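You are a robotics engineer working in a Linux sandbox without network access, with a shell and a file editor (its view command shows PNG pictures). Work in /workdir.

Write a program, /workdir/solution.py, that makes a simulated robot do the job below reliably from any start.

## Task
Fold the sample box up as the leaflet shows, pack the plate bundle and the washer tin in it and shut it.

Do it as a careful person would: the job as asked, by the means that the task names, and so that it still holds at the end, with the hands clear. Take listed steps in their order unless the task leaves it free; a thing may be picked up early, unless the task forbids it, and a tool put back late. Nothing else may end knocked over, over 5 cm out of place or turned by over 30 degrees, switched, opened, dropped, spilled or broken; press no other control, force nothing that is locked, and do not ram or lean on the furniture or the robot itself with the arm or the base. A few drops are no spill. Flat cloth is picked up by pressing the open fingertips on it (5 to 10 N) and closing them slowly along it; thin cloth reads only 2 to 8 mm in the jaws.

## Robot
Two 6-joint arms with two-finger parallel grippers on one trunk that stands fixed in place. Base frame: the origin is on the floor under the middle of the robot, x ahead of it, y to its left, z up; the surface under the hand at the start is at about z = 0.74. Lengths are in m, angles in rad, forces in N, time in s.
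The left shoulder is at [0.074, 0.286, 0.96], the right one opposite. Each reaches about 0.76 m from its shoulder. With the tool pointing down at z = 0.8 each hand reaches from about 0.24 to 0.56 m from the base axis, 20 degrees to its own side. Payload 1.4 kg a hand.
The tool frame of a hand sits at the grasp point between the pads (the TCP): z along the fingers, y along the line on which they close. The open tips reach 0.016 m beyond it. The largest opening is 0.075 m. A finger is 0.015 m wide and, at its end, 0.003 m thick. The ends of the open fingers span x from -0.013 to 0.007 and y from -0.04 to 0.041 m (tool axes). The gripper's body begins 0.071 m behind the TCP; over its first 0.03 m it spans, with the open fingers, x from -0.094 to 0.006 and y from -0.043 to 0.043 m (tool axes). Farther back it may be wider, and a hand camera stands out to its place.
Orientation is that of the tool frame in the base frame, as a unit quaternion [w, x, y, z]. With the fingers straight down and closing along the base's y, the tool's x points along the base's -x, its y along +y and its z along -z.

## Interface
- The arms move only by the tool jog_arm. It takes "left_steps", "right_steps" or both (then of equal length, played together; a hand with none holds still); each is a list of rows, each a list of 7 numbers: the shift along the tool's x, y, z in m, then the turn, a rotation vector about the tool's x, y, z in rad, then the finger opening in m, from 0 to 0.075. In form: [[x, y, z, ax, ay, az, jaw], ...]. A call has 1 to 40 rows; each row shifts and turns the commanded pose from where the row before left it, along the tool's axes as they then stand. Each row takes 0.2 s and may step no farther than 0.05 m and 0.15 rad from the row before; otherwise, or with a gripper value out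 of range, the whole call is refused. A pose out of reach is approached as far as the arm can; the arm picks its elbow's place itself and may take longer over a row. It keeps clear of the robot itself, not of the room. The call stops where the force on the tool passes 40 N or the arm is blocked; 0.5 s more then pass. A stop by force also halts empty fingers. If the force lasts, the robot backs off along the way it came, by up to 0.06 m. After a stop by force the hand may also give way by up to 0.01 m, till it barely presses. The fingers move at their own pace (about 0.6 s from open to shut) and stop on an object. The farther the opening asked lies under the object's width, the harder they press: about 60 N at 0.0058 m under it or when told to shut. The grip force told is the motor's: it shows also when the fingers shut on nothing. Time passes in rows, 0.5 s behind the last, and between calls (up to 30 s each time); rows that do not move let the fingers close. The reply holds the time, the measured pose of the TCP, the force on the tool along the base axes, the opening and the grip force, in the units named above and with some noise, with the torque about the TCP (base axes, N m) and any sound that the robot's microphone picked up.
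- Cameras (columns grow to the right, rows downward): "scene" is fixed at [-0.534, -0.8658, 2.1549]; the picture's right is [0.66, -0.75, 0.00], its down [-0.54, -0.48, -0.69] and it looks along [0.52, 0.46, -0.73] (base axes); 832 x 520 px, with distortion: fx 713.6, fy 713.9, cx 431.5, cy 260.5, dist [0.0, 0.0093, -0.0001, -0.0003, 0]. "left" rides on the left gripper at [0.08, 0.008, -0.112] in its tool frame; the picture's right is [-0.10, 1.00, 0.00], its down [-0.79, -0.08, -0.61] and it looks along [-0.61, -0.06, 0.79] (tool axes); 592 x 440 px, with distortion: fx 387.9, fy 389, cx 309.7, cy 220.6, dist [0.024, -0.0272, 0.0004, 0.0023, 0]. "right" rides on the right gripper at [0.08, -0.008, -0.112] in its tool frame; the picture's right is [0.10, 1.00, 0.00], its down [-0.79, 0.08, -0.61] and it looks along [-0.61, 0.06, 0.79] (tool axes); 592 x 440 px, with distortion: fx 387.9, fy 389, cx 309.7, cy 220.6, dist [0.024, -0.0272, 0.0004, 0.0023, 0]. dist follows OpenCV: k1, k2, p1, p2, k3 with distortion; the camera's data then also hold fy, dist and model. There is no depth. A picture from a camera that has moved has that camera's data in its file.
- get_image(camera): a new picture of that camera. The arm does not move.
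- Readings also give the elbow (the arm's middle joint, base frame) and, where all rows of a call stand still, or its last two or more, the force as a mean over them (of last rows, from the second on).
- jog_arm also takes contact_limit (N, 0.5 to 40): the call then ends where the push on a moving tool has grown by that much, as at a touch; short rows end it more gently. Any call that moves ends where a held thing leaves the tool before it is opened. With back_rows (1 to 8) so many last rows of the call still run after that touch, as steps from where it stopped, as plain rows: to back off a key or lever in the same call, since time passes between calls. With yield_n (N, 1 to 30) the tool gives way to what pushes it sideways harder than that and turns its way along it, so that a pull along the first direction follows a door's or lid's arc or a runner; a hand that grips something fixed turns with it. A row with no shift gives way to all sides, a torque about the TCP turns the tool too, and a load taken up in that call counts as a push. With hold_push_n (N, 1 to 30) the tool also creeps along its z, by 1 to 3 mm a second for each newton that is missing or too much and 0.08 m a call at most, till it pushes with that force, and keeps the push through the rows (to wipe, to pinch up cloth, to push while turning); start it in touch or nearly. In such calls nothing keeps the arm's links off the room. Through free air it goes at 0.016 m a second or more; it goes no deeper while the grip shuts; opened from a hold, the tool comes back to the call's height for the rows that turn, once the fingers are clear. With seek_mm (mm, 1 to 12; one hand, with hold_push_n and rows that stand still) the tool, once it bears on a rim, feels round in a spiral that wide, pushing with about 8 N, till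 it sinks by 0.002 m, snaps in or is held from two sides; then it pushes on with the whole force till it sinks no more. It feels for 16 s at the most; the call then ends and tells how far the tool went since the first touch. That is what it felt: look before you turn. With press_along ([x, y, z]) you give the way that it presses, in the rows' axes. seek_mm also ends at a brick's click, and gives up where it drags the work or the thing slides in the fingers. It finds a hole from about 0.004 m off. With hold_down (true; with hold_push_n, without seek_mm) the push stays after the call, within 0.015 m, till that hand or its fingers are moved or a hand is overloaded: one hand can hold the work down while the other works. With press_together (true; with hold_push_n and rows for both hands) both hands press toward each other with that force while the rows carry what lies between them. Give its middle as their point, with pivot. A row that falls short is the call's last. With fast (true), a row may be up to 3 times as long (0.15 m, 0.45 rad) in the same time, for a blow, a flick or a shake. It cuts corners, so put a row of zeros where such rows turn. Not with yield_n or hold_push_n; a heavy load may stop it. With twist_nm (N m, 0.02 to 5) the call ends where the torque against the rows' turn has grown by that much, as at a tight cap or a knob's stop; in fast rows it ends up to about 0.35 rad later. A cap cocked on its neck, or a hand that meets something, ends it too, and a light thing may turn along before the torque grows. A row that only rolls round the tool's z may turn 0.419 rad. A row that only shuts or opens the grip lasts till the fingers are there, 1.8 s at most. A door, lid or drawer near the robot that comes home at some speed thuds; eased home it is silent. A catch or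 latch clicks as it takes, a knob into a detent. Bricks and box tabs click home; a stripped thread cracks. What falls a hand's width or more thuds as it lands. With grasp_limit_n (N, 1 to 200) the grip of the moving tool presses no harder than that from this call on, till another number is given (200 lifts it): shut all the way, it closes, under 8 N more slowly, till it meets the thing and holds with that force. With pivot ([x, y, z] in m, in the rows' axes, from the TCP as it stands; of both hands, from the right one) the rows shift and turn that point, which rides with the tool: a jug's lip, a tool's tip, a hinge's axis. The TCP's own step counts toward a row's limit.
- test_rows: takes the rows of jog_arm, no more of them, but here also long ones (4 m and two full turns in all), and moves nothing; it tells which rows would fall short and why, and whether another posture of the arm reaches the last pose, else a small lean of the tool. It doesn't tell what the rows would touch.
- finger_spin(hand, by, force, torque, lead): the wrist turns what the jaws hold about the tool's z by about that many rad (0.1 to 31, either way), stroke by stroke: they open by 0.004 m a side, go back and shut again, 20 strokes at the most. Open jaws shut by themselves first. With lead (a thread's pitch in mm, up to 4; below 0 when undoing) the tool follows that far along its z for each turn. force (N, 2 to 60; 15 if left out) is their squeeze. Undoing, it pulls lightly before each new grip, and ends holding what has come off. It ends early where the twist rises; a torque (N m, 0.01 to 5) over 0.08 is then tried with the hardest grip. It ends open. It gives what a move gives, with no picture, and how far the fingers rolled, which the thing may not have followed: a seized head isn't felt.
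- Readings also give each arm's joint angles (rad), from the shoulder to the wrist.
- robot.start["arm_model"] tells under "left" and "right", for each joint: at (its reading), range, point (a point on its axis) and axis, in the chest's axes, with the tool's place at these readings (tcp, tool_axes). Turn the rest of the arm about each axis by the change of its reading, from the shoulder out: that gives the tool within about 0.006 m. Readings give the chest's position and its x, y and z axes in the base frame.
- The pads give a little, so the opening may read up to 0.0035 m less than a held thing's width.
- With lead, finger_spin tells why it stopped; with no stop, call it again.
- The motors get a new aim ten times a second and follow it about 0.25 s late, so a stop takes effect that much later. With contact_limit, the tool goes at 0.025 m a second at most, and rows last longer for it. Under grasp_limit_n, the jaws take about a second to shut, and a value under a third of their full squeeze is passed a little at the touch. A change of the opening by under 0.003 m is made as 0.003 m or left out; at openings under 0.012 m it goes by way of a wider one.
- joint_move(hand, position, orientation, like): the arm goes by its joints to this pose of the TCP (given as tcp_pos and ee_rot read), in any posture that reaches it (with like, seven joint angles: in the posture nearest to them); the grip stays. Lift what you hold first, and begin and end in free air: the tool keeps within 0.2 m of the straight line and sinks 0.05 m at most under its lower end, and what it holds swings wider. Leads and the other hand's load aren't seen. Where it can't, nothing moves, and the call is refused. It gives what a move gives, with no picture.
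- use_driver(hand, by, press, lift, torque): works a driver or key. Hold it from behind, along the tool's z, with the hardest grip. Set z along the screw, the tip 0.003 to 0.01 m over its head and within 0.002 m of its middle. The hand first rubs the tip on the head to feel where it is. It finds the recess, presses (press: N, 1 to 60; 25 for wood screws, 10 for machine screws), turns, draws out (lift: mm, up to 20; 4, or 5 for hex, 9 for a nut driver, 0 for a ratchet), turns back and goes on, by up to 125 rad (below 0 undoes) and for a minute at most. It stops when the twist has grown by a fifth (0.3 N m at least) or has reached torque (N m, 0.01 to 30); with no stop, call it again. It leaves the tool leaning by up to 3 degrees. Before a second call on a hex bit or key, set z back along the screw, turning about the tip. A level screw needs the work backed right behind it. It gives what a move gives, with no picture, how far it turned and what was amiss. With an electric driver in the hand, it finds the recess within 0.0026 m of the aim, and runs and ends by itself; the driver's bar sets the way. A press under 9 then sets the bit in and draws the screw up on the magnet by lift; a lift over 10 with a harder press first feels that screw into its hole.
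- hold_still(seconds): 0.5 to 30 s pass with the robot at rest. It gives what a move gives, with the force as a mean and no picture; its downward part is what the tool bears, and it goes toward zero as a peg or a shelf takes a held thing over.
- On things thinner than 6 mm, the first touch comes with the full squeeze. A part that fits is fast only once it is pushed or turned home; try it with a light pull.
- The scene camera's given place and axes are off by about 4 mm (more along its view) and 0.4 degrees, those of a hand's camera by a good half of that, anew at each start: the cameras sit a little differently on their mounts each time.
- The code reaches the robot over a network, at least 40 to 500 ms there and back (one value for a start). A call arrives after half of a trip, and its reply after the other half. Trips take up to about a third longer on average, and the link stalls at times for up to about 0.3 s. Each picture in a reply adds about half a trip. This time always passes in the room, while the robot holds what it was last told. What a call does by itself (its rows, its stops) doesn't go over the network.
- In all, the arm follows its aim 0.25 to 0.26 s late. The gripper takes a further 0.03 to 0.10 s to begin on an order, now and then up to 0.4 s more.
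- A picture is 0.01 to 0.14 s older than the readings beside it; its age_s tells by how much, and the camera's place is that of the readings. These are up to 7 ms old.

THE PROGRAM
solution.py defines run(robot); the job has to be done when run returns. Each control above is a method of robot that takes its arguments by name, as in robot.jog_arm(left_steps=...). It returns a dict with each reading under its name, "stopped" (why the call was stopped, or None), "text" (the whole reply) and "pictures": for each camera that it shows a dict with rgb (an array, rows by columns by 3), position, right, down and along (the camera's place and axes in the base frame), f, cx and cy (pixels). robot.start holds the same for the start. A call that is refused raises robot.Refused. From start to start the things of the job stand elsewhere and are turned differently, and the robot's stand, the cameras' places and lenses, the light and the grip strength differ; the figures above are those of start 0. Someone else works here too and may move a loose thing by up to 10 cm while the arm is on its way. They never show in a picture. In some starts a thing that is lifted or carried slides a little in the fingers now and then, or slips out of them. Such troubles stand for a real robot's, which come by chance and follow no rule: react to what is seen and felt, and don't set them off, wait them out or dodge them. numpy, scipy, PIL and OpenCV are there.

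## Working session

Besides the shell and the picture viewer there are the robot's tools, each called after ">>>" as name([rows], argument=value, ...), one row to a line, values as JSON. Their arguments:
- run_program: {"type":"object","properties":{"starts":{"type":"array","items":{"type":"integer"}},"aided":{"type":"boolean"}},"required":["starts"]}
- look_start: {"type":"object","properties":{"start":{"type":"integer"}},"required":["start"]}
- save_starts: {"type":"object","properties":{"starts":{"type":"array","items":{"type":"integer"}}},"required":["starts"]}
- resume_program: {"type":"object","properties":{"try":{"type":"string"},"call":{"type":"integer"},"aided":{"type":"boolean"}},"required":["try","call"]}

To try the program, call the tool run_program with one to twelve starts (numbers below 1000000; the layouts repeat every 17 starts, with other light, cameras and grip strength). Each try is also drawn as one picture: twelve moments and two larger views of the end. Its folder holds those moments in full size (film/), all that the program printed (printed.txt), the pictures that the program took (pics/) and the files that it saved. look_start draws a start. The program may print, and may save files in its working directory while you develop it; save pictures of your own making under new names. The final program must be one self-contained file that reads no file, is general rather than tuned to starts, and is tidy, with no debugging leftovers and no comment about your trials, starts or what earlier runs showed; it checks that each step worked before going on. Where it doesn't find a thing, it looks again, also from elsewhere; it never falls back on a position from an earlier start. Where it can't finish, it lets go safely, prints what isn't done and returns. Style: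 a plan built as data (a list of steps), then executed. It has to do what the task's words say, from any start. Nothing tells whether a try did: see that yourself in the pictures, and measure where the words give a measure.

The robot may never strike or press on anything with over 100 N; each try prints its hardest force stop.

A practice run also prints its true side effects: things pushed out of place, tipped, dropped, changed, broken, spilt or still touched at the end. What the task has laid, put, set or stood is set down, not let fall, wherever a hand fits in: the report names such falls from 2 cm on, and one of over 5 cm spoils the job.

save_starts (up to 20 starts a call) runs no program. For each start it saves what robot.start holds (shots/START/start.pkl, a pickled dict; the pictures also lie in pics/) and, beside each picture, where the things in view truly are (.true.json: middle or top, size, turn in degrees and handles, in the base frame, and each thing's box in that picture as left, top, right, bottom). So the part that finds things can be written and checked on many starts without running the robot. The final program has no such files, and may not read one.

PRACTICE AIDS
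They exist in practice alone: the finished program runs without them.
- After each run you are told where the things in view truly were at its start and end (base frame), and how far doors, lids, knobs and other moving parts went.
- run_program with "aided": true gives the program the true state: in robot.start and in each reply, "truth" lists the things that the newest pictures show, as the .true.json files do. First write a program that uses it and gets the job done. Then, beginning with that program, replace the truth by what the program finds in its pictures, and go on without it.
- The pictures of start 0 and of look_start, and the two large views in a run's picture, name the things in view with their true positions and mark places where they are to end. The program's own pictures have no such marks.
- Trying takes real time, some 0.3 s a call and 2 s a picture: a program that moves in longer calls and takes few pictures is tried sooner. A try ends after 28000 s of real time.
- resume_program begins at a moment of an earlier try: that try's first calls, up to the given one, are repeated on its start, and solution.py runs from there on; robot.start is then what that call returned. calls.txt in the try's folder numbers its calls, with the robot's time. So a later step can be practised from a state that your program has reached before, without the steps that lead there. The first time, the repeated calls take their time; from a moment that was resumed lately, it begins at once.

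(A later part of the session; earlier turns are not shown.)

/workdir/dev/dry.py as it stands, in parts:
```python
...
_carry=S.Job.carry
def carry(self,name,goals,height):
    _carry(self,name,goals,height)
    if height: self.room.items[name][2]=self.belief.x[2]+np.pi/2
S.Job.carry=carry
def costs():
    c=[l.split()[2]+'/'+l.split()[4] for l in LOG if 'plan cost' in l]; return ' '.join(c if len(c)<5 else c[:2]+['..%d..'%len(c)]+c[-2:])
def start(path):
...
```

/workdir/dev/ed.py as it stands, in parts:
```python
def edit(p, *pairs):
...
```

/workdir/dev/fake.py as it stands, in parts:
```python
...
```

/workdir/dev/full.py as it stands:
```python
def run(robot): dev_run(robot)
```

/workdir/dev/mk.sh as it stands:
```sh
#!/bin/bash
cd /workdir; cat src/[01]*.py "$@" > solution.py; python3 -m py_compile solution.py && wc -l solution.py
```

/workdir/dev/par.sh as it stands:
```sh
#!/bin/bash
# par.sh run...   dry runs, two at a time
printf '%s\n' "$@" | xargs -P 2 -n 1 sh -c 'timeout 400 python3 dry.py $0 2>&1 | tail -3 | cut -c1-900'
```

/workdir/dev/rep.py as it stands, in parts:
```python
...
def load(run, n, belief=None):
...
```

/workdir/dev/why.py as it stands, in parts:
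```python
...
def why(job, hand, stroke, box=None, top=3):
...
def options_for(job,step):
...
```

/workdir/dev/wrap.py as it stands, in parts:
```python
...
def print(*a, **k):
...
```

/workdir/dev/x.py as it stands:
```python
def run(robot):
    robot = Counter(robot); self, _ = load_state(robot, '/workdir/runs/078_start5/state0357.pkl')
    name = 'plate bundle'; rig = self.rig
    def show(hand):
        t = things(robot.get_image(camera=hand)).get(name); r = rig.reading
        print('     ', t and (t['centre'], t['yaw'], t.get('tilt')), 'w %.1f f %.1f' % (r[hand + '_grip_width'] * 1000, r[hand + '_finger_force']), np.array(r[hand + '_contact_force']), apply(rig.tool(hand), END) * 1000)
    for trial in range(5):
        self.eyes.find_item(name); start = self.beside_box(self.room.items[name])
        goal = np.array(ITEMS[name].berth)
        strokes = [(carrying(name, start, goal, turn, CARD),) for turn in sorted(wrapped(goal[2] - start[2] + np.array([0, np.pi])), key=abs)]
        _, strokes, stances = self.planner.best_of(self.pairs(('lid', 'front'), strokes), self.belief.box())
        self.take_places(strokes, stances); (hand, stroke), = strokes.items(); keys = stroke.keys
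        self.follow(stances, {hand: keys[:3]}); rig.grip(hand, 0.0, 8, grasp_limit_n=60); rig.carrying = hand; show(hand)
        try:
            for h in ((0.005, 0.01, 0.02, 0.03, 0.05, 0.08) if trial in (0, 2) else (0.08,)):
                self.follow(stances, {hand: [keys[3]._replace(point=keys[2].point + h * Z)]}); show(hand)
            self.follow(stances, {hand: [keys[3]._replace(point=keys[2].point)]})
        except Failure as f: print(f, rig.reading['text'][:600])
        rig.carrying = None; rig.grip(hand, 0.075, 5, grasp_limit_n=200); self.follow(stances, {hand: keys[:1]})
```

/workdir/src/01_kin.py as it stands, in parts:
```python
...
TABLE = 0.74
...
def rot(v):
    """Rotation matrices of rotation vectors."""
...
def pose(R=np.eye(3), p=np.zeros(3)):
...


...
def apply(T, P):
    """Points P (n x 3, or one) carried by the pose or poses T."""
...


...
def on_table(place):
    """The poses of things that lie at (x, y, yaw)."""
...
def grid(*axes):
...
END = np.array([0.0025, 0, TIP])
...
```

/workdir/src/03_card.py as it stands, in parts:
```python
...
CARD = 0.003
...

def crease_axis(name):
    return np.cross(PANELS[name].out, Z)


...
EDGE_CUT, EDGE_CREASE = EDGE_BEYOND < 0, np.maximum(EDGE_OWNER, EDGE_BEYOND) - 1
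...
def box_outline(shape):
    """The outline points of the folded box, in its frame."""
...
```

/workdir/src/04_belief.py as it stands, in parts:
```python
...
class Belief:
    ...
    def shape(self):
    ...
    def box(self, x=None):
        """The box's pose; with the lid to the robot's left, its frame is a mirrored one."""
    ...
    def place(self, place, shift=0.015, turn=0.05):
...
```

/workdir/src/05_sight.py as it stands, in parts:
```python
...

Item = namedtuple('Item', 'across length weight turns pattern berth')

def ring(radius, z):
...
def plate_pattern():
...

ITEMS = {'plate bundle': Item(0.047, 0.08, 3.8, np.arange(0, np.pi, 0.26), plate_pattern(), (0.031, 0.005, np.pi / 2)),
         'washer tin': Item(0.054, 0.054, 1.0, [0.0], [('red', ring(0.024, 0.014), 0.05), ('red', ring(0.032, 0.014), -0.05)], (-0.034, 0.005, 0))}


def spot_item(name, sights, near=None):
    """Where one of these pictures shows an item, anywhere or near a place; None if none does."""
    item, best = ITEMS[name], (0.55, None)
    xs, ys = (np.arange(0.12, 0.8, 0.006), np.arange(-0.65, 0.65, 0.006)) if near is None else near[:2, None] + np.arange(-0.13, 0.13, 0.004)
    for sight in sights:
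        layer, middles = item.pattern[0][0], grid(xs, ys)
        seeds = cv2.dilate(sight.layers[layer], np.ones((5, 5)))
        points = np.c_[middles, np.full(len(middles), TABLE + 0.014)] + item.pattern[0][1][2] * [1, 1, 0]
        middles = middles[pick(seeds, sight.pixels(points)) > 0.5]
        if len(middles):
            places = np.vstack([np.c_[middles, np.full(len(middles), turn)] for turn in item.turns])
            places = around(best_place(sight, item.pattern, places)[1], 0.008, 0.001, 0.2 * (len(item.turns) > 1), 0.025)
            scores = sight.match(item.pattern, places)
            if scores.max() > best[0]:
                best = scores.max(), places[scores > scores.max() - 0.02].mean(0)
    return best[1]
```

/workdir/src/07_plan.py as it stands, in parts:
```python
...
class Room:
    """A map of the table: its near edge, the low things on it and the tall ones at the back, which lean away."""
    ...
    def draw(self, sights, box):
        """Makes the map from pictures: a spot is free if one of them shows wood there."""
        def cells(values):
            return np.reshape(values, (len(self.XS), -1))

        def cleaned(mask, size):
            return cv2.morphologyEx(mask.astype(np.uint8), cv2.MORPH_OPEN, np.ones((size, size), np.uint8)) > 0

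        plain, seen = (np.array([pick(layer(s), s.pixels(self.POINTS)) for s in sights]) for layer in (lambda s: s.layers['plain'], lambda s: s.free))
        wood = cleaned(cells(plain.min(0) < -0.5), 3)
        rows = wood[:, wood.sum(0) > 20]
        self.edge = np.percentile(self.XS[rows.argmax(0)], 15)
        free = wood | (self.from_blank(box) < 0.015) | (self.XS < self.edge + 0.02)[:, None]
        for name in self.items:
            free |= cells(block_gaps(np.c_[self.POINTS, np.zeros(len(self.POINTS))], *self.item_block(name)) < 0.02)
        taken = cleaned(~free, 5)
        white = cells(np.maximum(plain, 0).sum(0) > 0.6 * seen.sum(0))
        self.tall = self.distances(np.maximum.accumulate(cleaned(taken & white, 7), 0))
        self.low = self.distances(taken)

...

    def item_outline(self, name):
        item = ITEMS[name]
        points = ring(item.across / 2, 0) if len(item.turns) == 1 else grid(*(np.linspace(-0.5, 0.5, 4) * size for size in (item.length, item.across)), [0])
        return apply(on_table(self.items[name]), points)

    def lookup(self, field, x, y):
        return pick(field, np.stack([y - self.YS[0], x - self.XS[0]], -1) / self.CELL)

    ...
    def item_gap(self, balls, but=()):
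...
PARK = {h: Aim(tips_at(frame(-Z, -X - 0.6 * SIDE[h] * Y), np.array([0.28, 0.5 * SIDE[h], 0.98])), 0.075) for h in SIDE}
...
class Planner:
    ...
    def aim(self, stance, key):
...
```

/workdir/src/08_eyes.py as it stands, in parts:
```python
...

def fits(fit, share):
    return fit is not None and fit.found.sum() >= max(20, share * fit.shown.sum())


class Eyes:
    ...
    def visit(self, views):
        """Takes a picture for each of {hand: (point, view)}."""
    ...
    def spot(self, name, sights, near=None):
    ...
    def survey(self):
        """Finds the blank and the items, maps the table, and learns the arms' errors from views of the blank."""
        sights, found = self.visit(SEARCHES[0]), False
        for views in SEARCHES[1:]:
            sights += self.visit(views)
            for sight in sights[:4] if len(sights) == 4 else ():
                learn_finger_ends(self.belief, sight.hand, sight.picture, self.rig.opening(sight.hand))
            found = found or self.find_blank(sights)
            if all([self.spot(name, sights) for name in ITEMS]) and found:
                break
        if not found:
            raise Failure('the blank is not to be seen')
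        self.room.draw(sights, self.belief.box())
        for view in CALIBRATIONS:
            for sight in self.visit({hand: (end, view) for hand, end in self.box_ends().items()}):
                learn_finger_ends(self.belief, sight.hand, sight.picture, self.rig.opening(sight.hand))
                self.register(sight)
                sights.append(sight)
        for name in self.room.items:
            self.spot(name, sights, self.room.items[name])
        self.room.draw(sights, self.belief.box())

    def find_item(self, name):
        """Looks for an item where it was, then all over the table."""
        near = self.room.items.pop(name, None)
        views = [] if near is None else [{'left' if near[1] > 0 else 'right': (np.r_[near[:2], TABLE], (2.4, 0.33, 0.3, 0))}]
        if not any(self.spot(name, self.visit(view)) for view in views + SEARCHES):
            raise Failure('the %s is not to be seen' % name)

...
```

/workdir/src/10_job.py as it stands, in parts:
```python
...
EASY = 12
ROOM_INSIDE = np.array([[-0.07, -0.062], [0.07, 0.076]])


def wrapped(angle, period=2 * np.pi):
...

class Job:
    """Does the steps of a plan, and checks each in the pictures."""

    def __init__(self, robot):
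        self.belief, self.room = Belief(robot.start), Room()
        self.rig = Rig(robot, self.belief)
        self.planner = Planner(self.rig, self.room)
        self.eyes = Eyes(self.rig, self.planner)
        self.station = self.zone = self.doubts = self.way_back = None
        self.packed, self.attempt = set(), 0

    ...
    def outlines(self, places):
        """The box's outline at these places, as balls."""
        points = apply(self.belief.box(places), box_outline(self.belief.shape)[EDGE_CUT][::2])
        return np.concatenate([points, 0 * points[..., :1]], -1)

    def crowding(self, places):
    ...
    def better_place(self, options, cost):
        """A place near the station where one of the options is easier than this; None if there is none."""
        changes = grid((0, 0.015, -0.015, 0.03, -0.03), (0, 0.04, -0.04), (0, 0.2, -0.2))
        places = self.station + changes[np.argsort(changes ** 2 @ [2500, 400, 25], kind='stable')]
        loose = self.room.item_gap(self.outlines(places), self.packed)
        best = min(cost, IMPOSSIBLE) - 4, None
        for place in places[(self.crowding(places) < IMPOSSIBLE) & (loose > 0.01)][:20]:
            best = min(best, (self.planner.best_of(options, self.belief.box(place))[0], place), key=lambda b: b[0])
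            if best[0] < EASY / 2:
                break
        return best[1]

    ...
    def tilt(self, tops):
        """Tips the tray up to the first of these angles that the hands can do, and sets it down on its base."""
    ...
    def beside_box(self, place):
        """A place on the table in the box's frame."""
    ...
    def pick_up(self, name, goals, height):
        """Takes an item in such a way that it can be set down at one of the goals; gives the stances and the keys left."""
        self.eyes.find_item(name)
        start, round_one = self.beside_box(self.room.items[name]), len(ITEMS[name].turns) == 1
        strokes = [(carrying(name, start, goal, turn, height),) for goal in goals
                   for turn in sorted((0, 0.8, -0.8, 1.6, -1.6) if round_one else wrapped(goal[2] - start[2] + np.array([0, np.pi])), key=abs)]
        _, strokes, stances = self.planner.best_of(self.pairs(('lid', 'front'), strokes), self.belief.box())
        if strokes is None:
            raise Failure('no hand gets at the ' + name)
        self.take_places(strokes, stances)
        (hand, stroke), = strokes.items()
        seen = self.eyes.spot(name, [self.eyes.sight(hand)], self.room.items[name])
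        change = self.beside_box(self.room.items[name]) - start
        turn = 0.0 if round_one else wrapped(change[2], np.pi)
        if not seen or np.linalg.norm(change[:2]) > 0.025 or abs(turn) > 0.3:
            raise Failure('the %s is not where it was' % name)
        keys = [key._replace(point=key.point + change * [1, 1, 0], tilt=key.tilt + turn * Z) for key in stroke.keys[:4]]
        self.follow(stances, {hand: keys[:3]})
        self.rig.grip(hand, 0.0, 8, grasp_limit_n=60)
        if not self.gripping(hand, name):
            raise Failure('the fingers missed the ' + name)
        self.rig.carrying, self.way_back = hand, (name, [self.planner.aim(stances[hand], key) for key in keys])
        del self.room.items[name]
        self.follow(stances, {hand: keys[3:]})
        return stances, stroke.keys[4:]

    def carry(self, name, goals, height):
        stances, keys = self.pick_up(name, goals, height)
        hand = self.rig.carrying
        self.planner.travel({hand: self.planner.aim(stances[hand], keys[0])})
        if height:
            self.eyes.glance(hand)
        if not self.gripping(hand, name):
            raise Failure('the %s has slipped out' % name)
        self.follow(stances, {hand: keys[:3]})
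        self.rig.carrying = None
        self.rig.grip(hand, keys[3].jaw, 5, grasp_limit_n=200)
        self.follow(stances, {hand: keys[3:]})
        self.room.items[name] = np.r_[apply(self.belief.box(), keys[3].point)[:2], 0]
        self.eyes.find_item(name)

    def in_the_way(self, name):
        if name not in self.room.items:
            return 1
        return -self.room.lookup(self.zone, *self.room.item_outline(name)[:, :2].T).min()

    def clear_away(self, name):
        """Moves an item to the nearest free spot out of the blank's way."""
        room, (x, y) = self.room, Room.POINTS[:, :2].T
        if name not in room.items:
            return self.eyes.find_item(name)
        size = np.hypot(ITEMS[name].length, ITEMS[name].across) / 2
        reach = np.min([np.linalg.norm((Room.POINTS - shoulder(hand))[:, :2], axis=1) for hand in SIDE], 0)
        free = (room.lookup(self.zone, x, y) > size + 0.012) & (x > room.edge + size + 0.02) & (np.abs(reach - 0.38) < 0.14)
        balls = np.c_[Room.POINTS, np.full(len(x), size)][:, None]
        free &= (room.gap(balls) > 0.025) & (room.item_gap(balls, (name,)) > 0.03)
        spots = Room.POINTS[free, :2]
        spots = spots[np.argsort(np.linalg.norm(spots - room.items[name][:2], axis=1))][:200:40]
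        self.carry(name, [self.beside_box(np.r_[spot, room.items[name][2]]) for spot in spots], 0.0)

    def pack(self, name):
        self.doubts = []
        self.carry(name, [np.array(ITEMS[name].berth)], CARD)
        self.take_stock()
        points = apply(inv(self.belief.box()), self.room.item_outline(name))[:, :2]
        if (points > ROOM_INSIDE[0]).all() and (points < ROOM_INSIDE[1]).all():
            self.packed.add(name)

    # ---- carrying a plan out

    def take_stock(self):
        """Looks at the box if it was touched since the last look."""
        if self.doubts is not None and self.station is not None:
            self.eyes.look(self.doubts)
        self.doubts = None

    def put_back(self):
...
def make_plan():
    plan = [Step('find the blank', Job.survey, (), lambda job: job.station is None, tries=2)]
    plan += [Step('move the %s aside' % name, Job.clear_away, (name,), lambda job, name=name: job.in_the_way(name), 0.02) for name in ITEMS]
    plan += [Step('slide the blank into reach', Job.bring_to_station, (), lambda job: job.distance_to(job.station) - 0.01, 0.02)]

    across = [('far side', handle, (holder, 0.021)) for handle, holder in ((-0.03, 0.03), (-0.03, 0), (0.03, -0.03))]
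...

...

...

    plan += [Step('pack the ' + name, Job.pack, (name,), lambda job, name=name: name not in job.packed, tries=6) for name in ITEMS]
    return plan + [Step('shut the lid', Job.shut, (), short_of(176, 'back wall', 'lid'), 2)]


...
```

```bash
cd /workdir; dev/mk.sh dev/wrap.py dev/full.py; cd dev; GO=1 ./par.sh 069_start7 069_start9 069_start15; ls ../runs | tr '\n' ' ' | tail -c 700; python3 - <<'E'
import json,glob
for n in range(17):
    fs=glob.glob(f'/workdir/shots/{n}/pics/*.true.json'); T={}
    for f in fs:
        d=json.load(open(f)); d=d['things'] if isinstance(d,dict) else d
        T.update({x['name']:x for x in d})
    print(n,[(k[:6],T[k]['centre'][:2],T[k].get('yaw')) for k in ('sample box','plate bundle','washer tin') if k in T])
E
```

```text
2307 solution.py
069_start7 [400. 110. 180.] mpba[0.0/0] mwta[0.0/0] sbir[0.0/0 0.0/0 0.0/0] cfs[0.2/2] sfsu[1.4/2] cns[0.5/3] snsu[0.3/0] tfbei[1.9/9] tnbei[1.2/0] tffei[0.6/2] tnfei[1.1/3] cfw[0.9/8] rfwo[1.2/0 0.8/0] cfw[3.3/6] cnw[0.0/0] cf[0.9/0] fbwu[1.1/5] ffwi[2.3/0] fnwi[1.8/0] ffi[0.1/0] ppb[4.8/1] pwt[0.2/0] sl[0.2/0] sim 841 calls 224 cpu 35
069_start9 [430. 110. 180.] mpba[0.0/0] sbir[0.0/0 0.0/0] cfs[0.5/3] sfsu[8.5/2] cns[100.0/None 100.0/None ..5.. 0.0/0 2.4/3] snsu[0.1/2] tfbei[2.4/9] tnbei[1.3/0] tffei[1.2/2] tnfei[1.0/5] cfw[1.2/8] rfwo[100.0/None 4.1/0 ..5.. 4.1/0 1.4/0] cfw[4.3/7] cnw[100.0/None 100.0/None ..5.. 0.0/0 0.1/0] cf[1.4/0] fbwu[1.6/5] ffwi[7.7/2] fnwi[2.7/0] ffi[0.6/1] ppb[0.6/1] pwt[0.2/0] sl[0.5/0] sim 835 calls 223 cpu 49
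start11 045_start11 046_start11 047_start11 048_start11 049_start11 050_start11 051_start11 052_start11 053_start11 054_start11 055_start11 056_start11 057_start11 058_start11 059_start11 060_start11 061_start11 062_start11 063_start11 064_start11 065_start11 066_start11 067_start11 068_start0 068_start11 068_start15 068_start3 068_start7 068_start9 069_start0 069_start10 069_start15 069_start2 069_start3 069_start5 069_start7 069_start9 070_start0 070_start11 070_start3 070_start5 071_start11 072_start3 073_start0 073_start11 073_start3 073_start5 074_start0 074_start10 074_start11 074_start2 074_start4 074_start5 074_start6 074_start8 075_start5 076_start5 077_start5 078_start5 079_start5 0 [('sample', [0.324, 0.105], -174.0), ('plate ', [0.347, -0.306], -33.0), ('washer', [0.473, -0.294], -116.0)]
1 [('sample', [0.411, 0.174], 177.0), ('plate ', [0.301, -0.339], 134.0), ('washer', [0.417, -0.276], -96.0)]
2 [('sample', [0.455, 0.213], -158.0), ('plate ', [0.398, -0.156], -54.0), ('washer', [0.525, -0.202], -101.0)]
3 [('sample', [0.407, -0.065], 42.0), ('plate ', [0.365, -0.323], 16.0), ('washer', [0.517, -0.332], -102.0)]
4 [('sample', [0.444, 0.135], 153.0), ('plate ', [0.378, -0.208], 41.0), ('washer', [0.493, -0.244], -82.0)]
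5 [('sample', [0.5, 0.2], 161.0), ('plate ', [0.408, -0.218], 44.0), ('washer', [0.5, -0.203], -92.0)]
6 [('sample', [0.387, 0.093], 145.0), ('plate ', [0.295, -0.389], 17.0), ('washer', [0.393, -0.365], -52.0)]
7 [('sample', [0.271, 0.124], -152.0), ('plate ', [0.288, -0.235], -9.0), ('washer', [0.407, -0.251], -107.0)]
8 [('sample', [0.358, 0.105], 162.0), ('plate ', [0.372, -0.386], 29.0), ('washer', [0.518, -0.299], -108.0)]
9 [('sample', [0.492, 0.219], 170.0), ('plate ', [0.5, -0.188], -80.0), ('washer', [0.625, -0.223], -94.0)]
10 [('sample', [0.502, 0.142], 145.0), ('plate ', [0.371, -0.331], 156.0), ('washer', [0.507, -0.264], -81.0)]
11 [('sample', [0.434, 0.087], -180.0), ('plate ', [0.375, -0.301], -54.0), ('washer', [0.567, -0.323], -119.0)]
12 [('sample', [0.48, 0.096], 176.0), ('plate ', [0.396, -0.318], -71.0), ('washer', [0.573, -0.367], -72.0)]
13 [('sample', [0.513, 0.202], 162.0), ('plate ', [0.499, -0.233], 55.0), ('washer', [0.631, -0.16], -94.0)]
14 [('sample', [0.487, 0.222], 161.0), ('plate ', [0.425, -0.236], 11.0), ('washer', [0.516, -0.222], -92.0)]
15 [('sample', [0.326, 0.072], -3.0), ('plate ', [0.261, -0.228], -57.0), ('washer', [0.406, -0.211], -77.0)]
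16 [('sample', [0.391, 0.214], 158.0), ('plate ', [0.325, -0.231], 177.0), ('washer', [0.478, -0.208], -114.0)]
```

```bash
cd /workdir/dev; (V=1 timeout 100 python3 -u dry.py 069_start15 2>&1 | grep -v "^      #\|watch" | cut -c1-170 | awk '/plan cost 100/{n++; next} {if(n) print "  (" n " x infeasible)"; n=0; print}' | head -40); python3 - <<'E'
import pickle,glob,numpy as np
d=pickle.load(open(sorted(glob.glob('/workdir/runs/069_start15/state*.pkl'))[1],'rb')); print(d['job']['station'], d['room']['edge'], d['room']['items'], d['belief']['x'][:3])
E
python3 - <<'E'
import cv2,numpy as np
a=cv2.imread('/workdir/shots/15/pics/000_scene.png') if True else 0
import glob
a=cv2.imread(glob.glob('/workdir/shots/15/pics/*scene.png')[0]); m=cv2.imread('/workdir/runs/069_start15/map.png'); m=cv2.resize(m,None,fx=2.6,fy=2.6,interpolation=cv2.INTER_NEAREST)
cv2.imwrite('/workdir/v/m.png',np.vstack([a[60:440],m[130:,:832]]))
E
```

```text
=== #20 0s move the plate bundle aside attempt 0
  (1 x infeasible)
move the plate bundle aside: no hand gets at the plate bundle
cpu 0.8 sim 9
069_start15 [330. -70.   0.] mpba!!![100.0/None]move the plate bundle aside: no hand gets at the plate bundle sim 9 calls 24 cpu 1
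[ 3.30000000e-01 -7.00000000e-02  4.16333634e-17] 0.13549999999999993 {'plate bundle': array([ 0.26799877, -0.22772537,  2.18357143]), 'washer tin': array([ 0.41187302, -0.20831746,  0.        ])} [ 0.32785284  0.07601271 -0.04708743]
```

View /workdir/v/m.png

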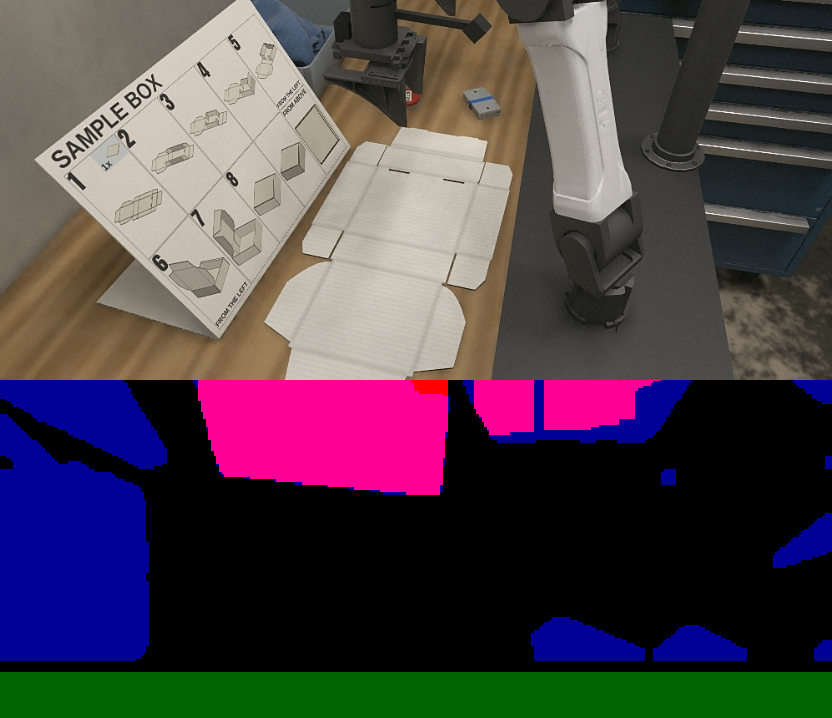

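```bash
cd /workdir/dev; cat > t2.py <<'E'
from why import *
job,title=start(sorted(glob.glob('/workdir/runs/069_start15/state*.pkl'))[1])
st=[s for s in S.make_plan() if s.title==title][0]
os_=options_for(job,st); print(len(os_))
for o in os_:
    for h,s in o.items():
        if h=='right': print(S.apply(job.belief.box(),s.keys[-1].point)[:2]*1000, s.keys[0].tilt.round(1),end=' '); why(job,h,s,top=1)
E
python3 t2.py | cut -c1-200; sed -n 1,52p ../src/02_body.py
```

```text
20
[ 290. -370.] [-0. -0. -0.] right cost 9.4 z [0.12, 0.16, -0.98] x [0.6, 0.77, 0.2] margin 0.47@4 share 1.00 room -5@2 trunk 47@2 work 19@2 
[ 290. -370.] [0.  0.  3.1] right cost 9.5 z [0.06, 0.08, -1.0] x [0.61, 0.79, 0.1] margin 0.45@2 share 1.00 room -6@2 trunk -4@1 work 19@2 
[ 335. -375.] [-0. -0. -0.] right cost 9.4 z [0.12, 0.16, -0.98] x [0.6, 0.77, 0.2] margin 0.41@4 share 1.00 room -5@2 trunk 47@2 work 19@2 
[ 335. -375.] [0.  0.  3.1] right cost 9.5 z [0.06, 0.08, -1.0] x [0.61, 0.79, 0.1] margin 0.45@2 share 1.00 room -6@2 trunk -4@1 work 19@2 
[ 290. -400.] [-0. -0. -0.] right cost 9.4 z [0.12, 0.16, -0.98] x [0.6, 0.77, 0.2] margin 0.44@4 share 1.00 room -5@2 trunk 47@2 work 19@2 
[ 290. -400.] [0.  0.  3.1] right cost 9.5 z [0.06, 0.08, -1.0] x [0.61, 0.79, 0.1] margin 0.45@2 share 1.00 room -6@2 trunk -4@1 work 19@2 
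[ 280. -410.] [-0. -0. -0.] right cost 9.4 z [0.12, 0.16, -0.98] x [0.6, 0.77, 0.2] margin 0.44@4 share 1.00 room -5@2 trunk 47@2 work 19@2 
[ 280. -410.] [0.  0.  3.1] right cost 9.5 z [0.06, 0.08, -1.0] x [0.61, 0.79, 0.1] margin 0.45@2 share 1.00 room -6@2 trunk -4@1 work 19@2 
[ 395. -370.] [-0. -0. -0.] right cost 9.4 z [0.12, 0.16, -0.98] x [0.6, 0.77, 0.2] margin 0.31@4 share 1.00 room -5@2 trunk 47@2 work 19@2 
[ 395. -370.] [0.  0.  3.1] right cost 9.5 z [0.06, 0.08, -1.0] x [0.61, 0.79, 0.1] margin 0.42@4 share 1.00 room -6@2 trunk -4@1 work 19@2 


# ---------------------------------------------------------------- the robot's shape, as balls (x, y, z, radius)

def row_of_balls(a, b, r0, r1, n):
    return np.linspace(np.r_[a, r0], np.r_[b, r1], n)


UPPER_ARM = row_of_balls([0, 0, 0.09], [0, 0, 0.264], 0.042, 0.042, 5)
FOREARM = np.vstack([row_of_balls([0, 0, 0.01], [0.05, 0, 0.06], 0.045, 0.04, 3),
                     row_of_balls([0.09, 0, 0.06], [0.245, 0, 0.06], 0.033, 0.038, 6)])
WRIST = np.array([[0.025, 0, 0.04, 0.035], [0.074, 0, 0.055, 0.036], [0.074, 0, 0.075, 0.036]])
PALM = np.vstack([row_of_balls([-0.044, 0, -0.185], [-0.044, 0, -0.115], 0.034, 0.034, 4),
                  row_of_balls([0.005, 0, -0.124], [0.065, 0, -0.122], 0.009, 0.009, 5), [[0.088, 0, -0.122, 0.018]]]
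                 + [row_of_balls([-0.082, y, -0.085], [-0.006, y, -0.085], 0.016, 0.016, 4) for y in (-0.03, 0, 0.03)])
FINGER = np.vstack([row_of_balls([0.003, 0.002, 0.013], [0.0, 0.008, -0.064], 0.003, 0.009, 9),
                    row_of_balls([-0.004, 0.002, 0.013], [-0.036, 0.005, -0.032], 0.003, 0.006, 7),
                    row_of_balls([-0.048, 0.007, -0.046], [-0.086, 0.008, -0.062], 0.007, 0.009, 4), [[-0.025, 0.007, -0.055, 0.01]]])


def placed(T, balls):
    P = apply(T, balls[:, :3])
    return np.concatenate([P, np.broadcast_to(balls[:, 3:], P.shape[:-1] + (1,))], -1)


def hand_balls(jaw):
    finger = FINGER + [0, jaw / 2, 0, 0]
    return np.vstack([finger, finger * [1, -1, 1, 1], PALM])


def arm_balls(hand, q, jaw):
    F = chain(hand, q)
    return np.concatenate([placed(F[6], hand_balls(jaw)), placed(F[3], WRIST), placed(F[2], FOREARM), placed(F[1], UPPER_ARM)], -2)


def ball_gap(A, B):
    """The least distance between two sets of balls."""
    a, b = A[..., :3], B[..., :3]
    d = (a * a).sum(-1)[..., None] + (b * b).sum(-1)[..., None, :] - 2 * a @ np.swapaxes(b, -1, -2)
    return (np.sqrt(np.maximum(d, 0)) - A[..., 3:] - B[..., None, :, 3]).min((-1, -2))


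def block_gaps(balls, T, half):
    """The distance of each ball from a block with this pose and these half sizes."""
    d = np.abs((balls[..., :3] - T[:3, 3]) @ T[:3, :3]) - half
    return np.linalg.norm(np.maximum(d, 0), axis=-1) + np.minimum(d.max(-1), 0) - balls[..., 3]


def trunk_gap(balls):
    shelf = block_gaps(balls, pose(p=[0, 0, 0.865]), [0.16, 0.45, 0.028]).min(-1)
    mast = (np.hypot(balls[..., 0] + 0.02, balls[..., 1]) - np.where(balls[..., 2] < 0.86, 0.13, 0.06) - balls[..., 3]).min(-1)
    return np.minimum(shelf, mast)
```

```bash
cd /workdir; python3 - <<'E'
import sys; sys.path.insert(0,'dev')
from ed import edit
edit('05_sight.py',
 ("'across length weight turns pattern berth'", "'across length weight turns pattern'"),
 ("plate_pattern(), (0.031, 0.005, np.pi / 2))", "plate_pattern())"),
 (", -0.05)], (-0.034, 0.005, 0))}\n", """, -0.05)])}


def is_round(name):
    return len(ITEMS[name].turns) == 1


def item_outline(name, T):
    item = ITEMS[name]
    return apply(T, ring(item.across / 2, 0) if is_round(name) else grid(*(np.linspace(-0.5, 0.5, 4) * size for size in (item.length, item.across)), [0]))
"""),
 ("0.2 * (len(item.turns) > 1)", "0 if is_round(name) else 0.2"))
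edit('07_plan.py', (("    def item_outline(","    def lookup("), ''))
edit('03_card.py', ("def crease_axis(name):", "def crease_axis(name):"))
edit('02_body.py', ("def placed(T, balls):", """def as_balls(points, radius=0.0):
    return np.concatenate([points, np.full(points.shape[:-1] + (1,), radius)], -1)


def placed(T, balls):"""))
edit('07_plan.py', ("np.c_[self.POINTS, np.zeros(len(self.POINTS))]", "as_balls(self.POINTS)"))
edit('08_eyes.py',
 ("def fits(fit, share):", '''def item_view(place):
    return {'left' if place[1] > 0 else 'right': (np.r_[place[:2], TABLE], (2.4, 0.33, 0.3, 0))}


def fits(fit, share):'''),
 ("""        for name in self.room.items:
            self.spot(name, sights, self.room.items[name])
""","""        for name, place in list(self.room.items.items()):
            sights += self.visit(item_view(place))
            self.spot(name, sights, place)
"""),
 ("""        views = [] if near is None else [{'left' if near[1] > 0 else 'right': (np.r_[near[:2], TABLE], (2.4, 0.33, 0.3, 0))}]
""","""        views = [] if near is None else [item_view(near)]
"""))
edit('10_job.py',
 ("ROOM_INSIDE = np.array([[-0.07, -0.062], [0.07, 0.076]])\n", '''ROOM_INSIDE = np.array([[-0.07, -0.062], [0.07, 0.076]])
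BERTHS = np.array([(1, 0), (-1, 0), (0, 1), (0, -1), (1, 1), (-1, 1), (1, -1), (-1, -1)])
'''),
 ("class Job:\n", '''def protrusion(name, place):
    """How far an item at a place in the box's frame stands out of the room that the shut box leaves."""
    points = item_outline(name, on_table(place))[:, :2]
    return max((ROOM_INSIDE[0] - points).max(), (points - ROOM_INSIDE[1]).max())


class Job:
'''),
 ("self.packed, self.attempt = set(), 0", "self.attempt = 0"),
 ("""        points = apply(self.belief.box(places), box_outline(self.belief.shape)[EDGE_CUT][::2])
        return np.concatenate([points, 0 * points[..., :1]], -1)
""", """        return as_balls(apply(self.belief.box(places), box_outline(self.belief.shape)[EDGE_CUT][::2]))
"""),
 ("self.room.item_gap(self.outlines(places), self.packed)", "self.room.item_gap(self.outlines(places), [name for name in ITEMS if self.unpacked(name) < 0.02])"),
 ("        start, round_one = self.beside_box(self.room.items[name]), len(ITEMS[name].turns) == 1\n", "        start = self.beside_box(self.room.items[name])\n"),
 ("if round_one else", "if is_round(name) else"),
 ("*self.room.item_outline(name)[:, :2].T", "*item_outline(name, on_table(self.room.items[name]))[:, :2].T"),
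 ("balls = np.c_[Room.POINTS, np.full(len(x), size)][:, None]", "balls = as_balls(Room.POINTS, size)[:, None]"),
 (("    def pack(self","    # ---- carrying a plan out"), '''    def unpacked(self, name):
        return protrusion(name, self.beside_box(self.room.items[name])) if name in self.room.items else 1

    def pack(self, name):
        """Sets an item down in the tray, beside the middle and clear of the other one."""
        def clear(berth):
            outline = item_outline(name, self.belief.box() @ pose(rot(berth[2] * Z), berth * [1, 1, 0]))
            return protrusion(name, berth) < -0.003 and self.room.item_gap(as_balls(outline), (name,)) > 0.005

        berths = np.c_[0.033 * BERTHS + [0, 0.005], np.arctan2(*BERTHS.T[::-1]) + (0 if is_round(name) else np.pi / 2)]
        self.doubts = []
        self.carry(name, list(filter(clear, berths)), CARD)

'''),
 ("lambda job, name=name: name not in job.packed, tries=6)", "lambda job, name=name: job.unpacked(name), 0.016, tries=10)"),
 ("lambda job, name=name: job.in_the_way(name), 0.02)", "lambda job, name=name: job.in_the_way(name), 0.02, tries=8)"))
p='dev/dry.py'; s=open(p).read()
s=s.replace("    if height: self.room.items[name][2]=self.belief.x[2]+np.pi/2\n","")
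open(p,'w').write(s)
edit('10_job.py', ("self.room.items[name] = np.r_[apply(self.belief.box(), keys[3].point)[:2], 0]", "self.room.items[name] = np.r_[apply(self.rig.aim[hand].pose, END)[:2] * 0 + apply(self.belief.box(), keys[3].point)[:2], 0]"))
edit('10_job.py', ("apply(self.rig.aim[hand].pose, END)[:2] * 0 + ", ""))
p='dev/dry.py'; s=open(p).read()
s=s.replace("    _carry(self,name,goals,height)\n","    _carry(self,name,goals,height)\n    y=[a for a in self.rig.aim.values() if a is not S.PARK['left'] and a is not S.PARK['right']]\n    if height and name=='plate bundle': p=self.beside_box(self.room.items[name]); self.room.items[name][2]=self.belief.x[2]+np.pi/2*(abs(p[0])>0.02)\n")
open(p,'w').write(s)
E
dev/mk.sh dev/wrap.py dev/full.py; cd dev; STATE=-3 ./par.sh 074_start0 074_start5 074_start8 073_start3
```

```text
2331 solution.py
074_start5 [405.  90. 180.] ppb[0.0/0] pwt[0.1/0] sl[0.1/0] sim 109 calls 381 cpu 2
074_start0 [405. 120. 180.] ppb[0.3/1] pwt[0.2/0] sl[0.2/0] sim 110 calls 337 cpu 3
074_start8 [400. 100. 180.] ppb[0.0/0] pwt[0.1/0] sl[0.1/0] sim 109 calls 342 cpu 2
073_start3 [405. -90.   0.] ppb[0.0/8] pwt[0.1/20] sl[0.1/0] sim 85 calls 439 cpu 3
```

```bash
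cd /workdir && ls && cat dev/mk.sh && cat dev/full.py && dev/mk.sh dev/wrap.py dev/full.py && wc -l solution.py && ls runs | tail -8
```

```text
__pycache__
dev
geo.py
kin_probe.py
pics
runs
shots
show.py
solution.py
src
src_v1
start0
v
#!/bin/bash
cd /workdir; cat src/[01]*.py "$@" > solution.py; python3 -m py_compile solution.py && wc -l solution.py
def run(robot): dev_run(robot)
2331 solution.py
2331 solution.py
074_start5
074_start6
074_start8
075_start5
076_start5
077_start5
078_start5
079_start5
```

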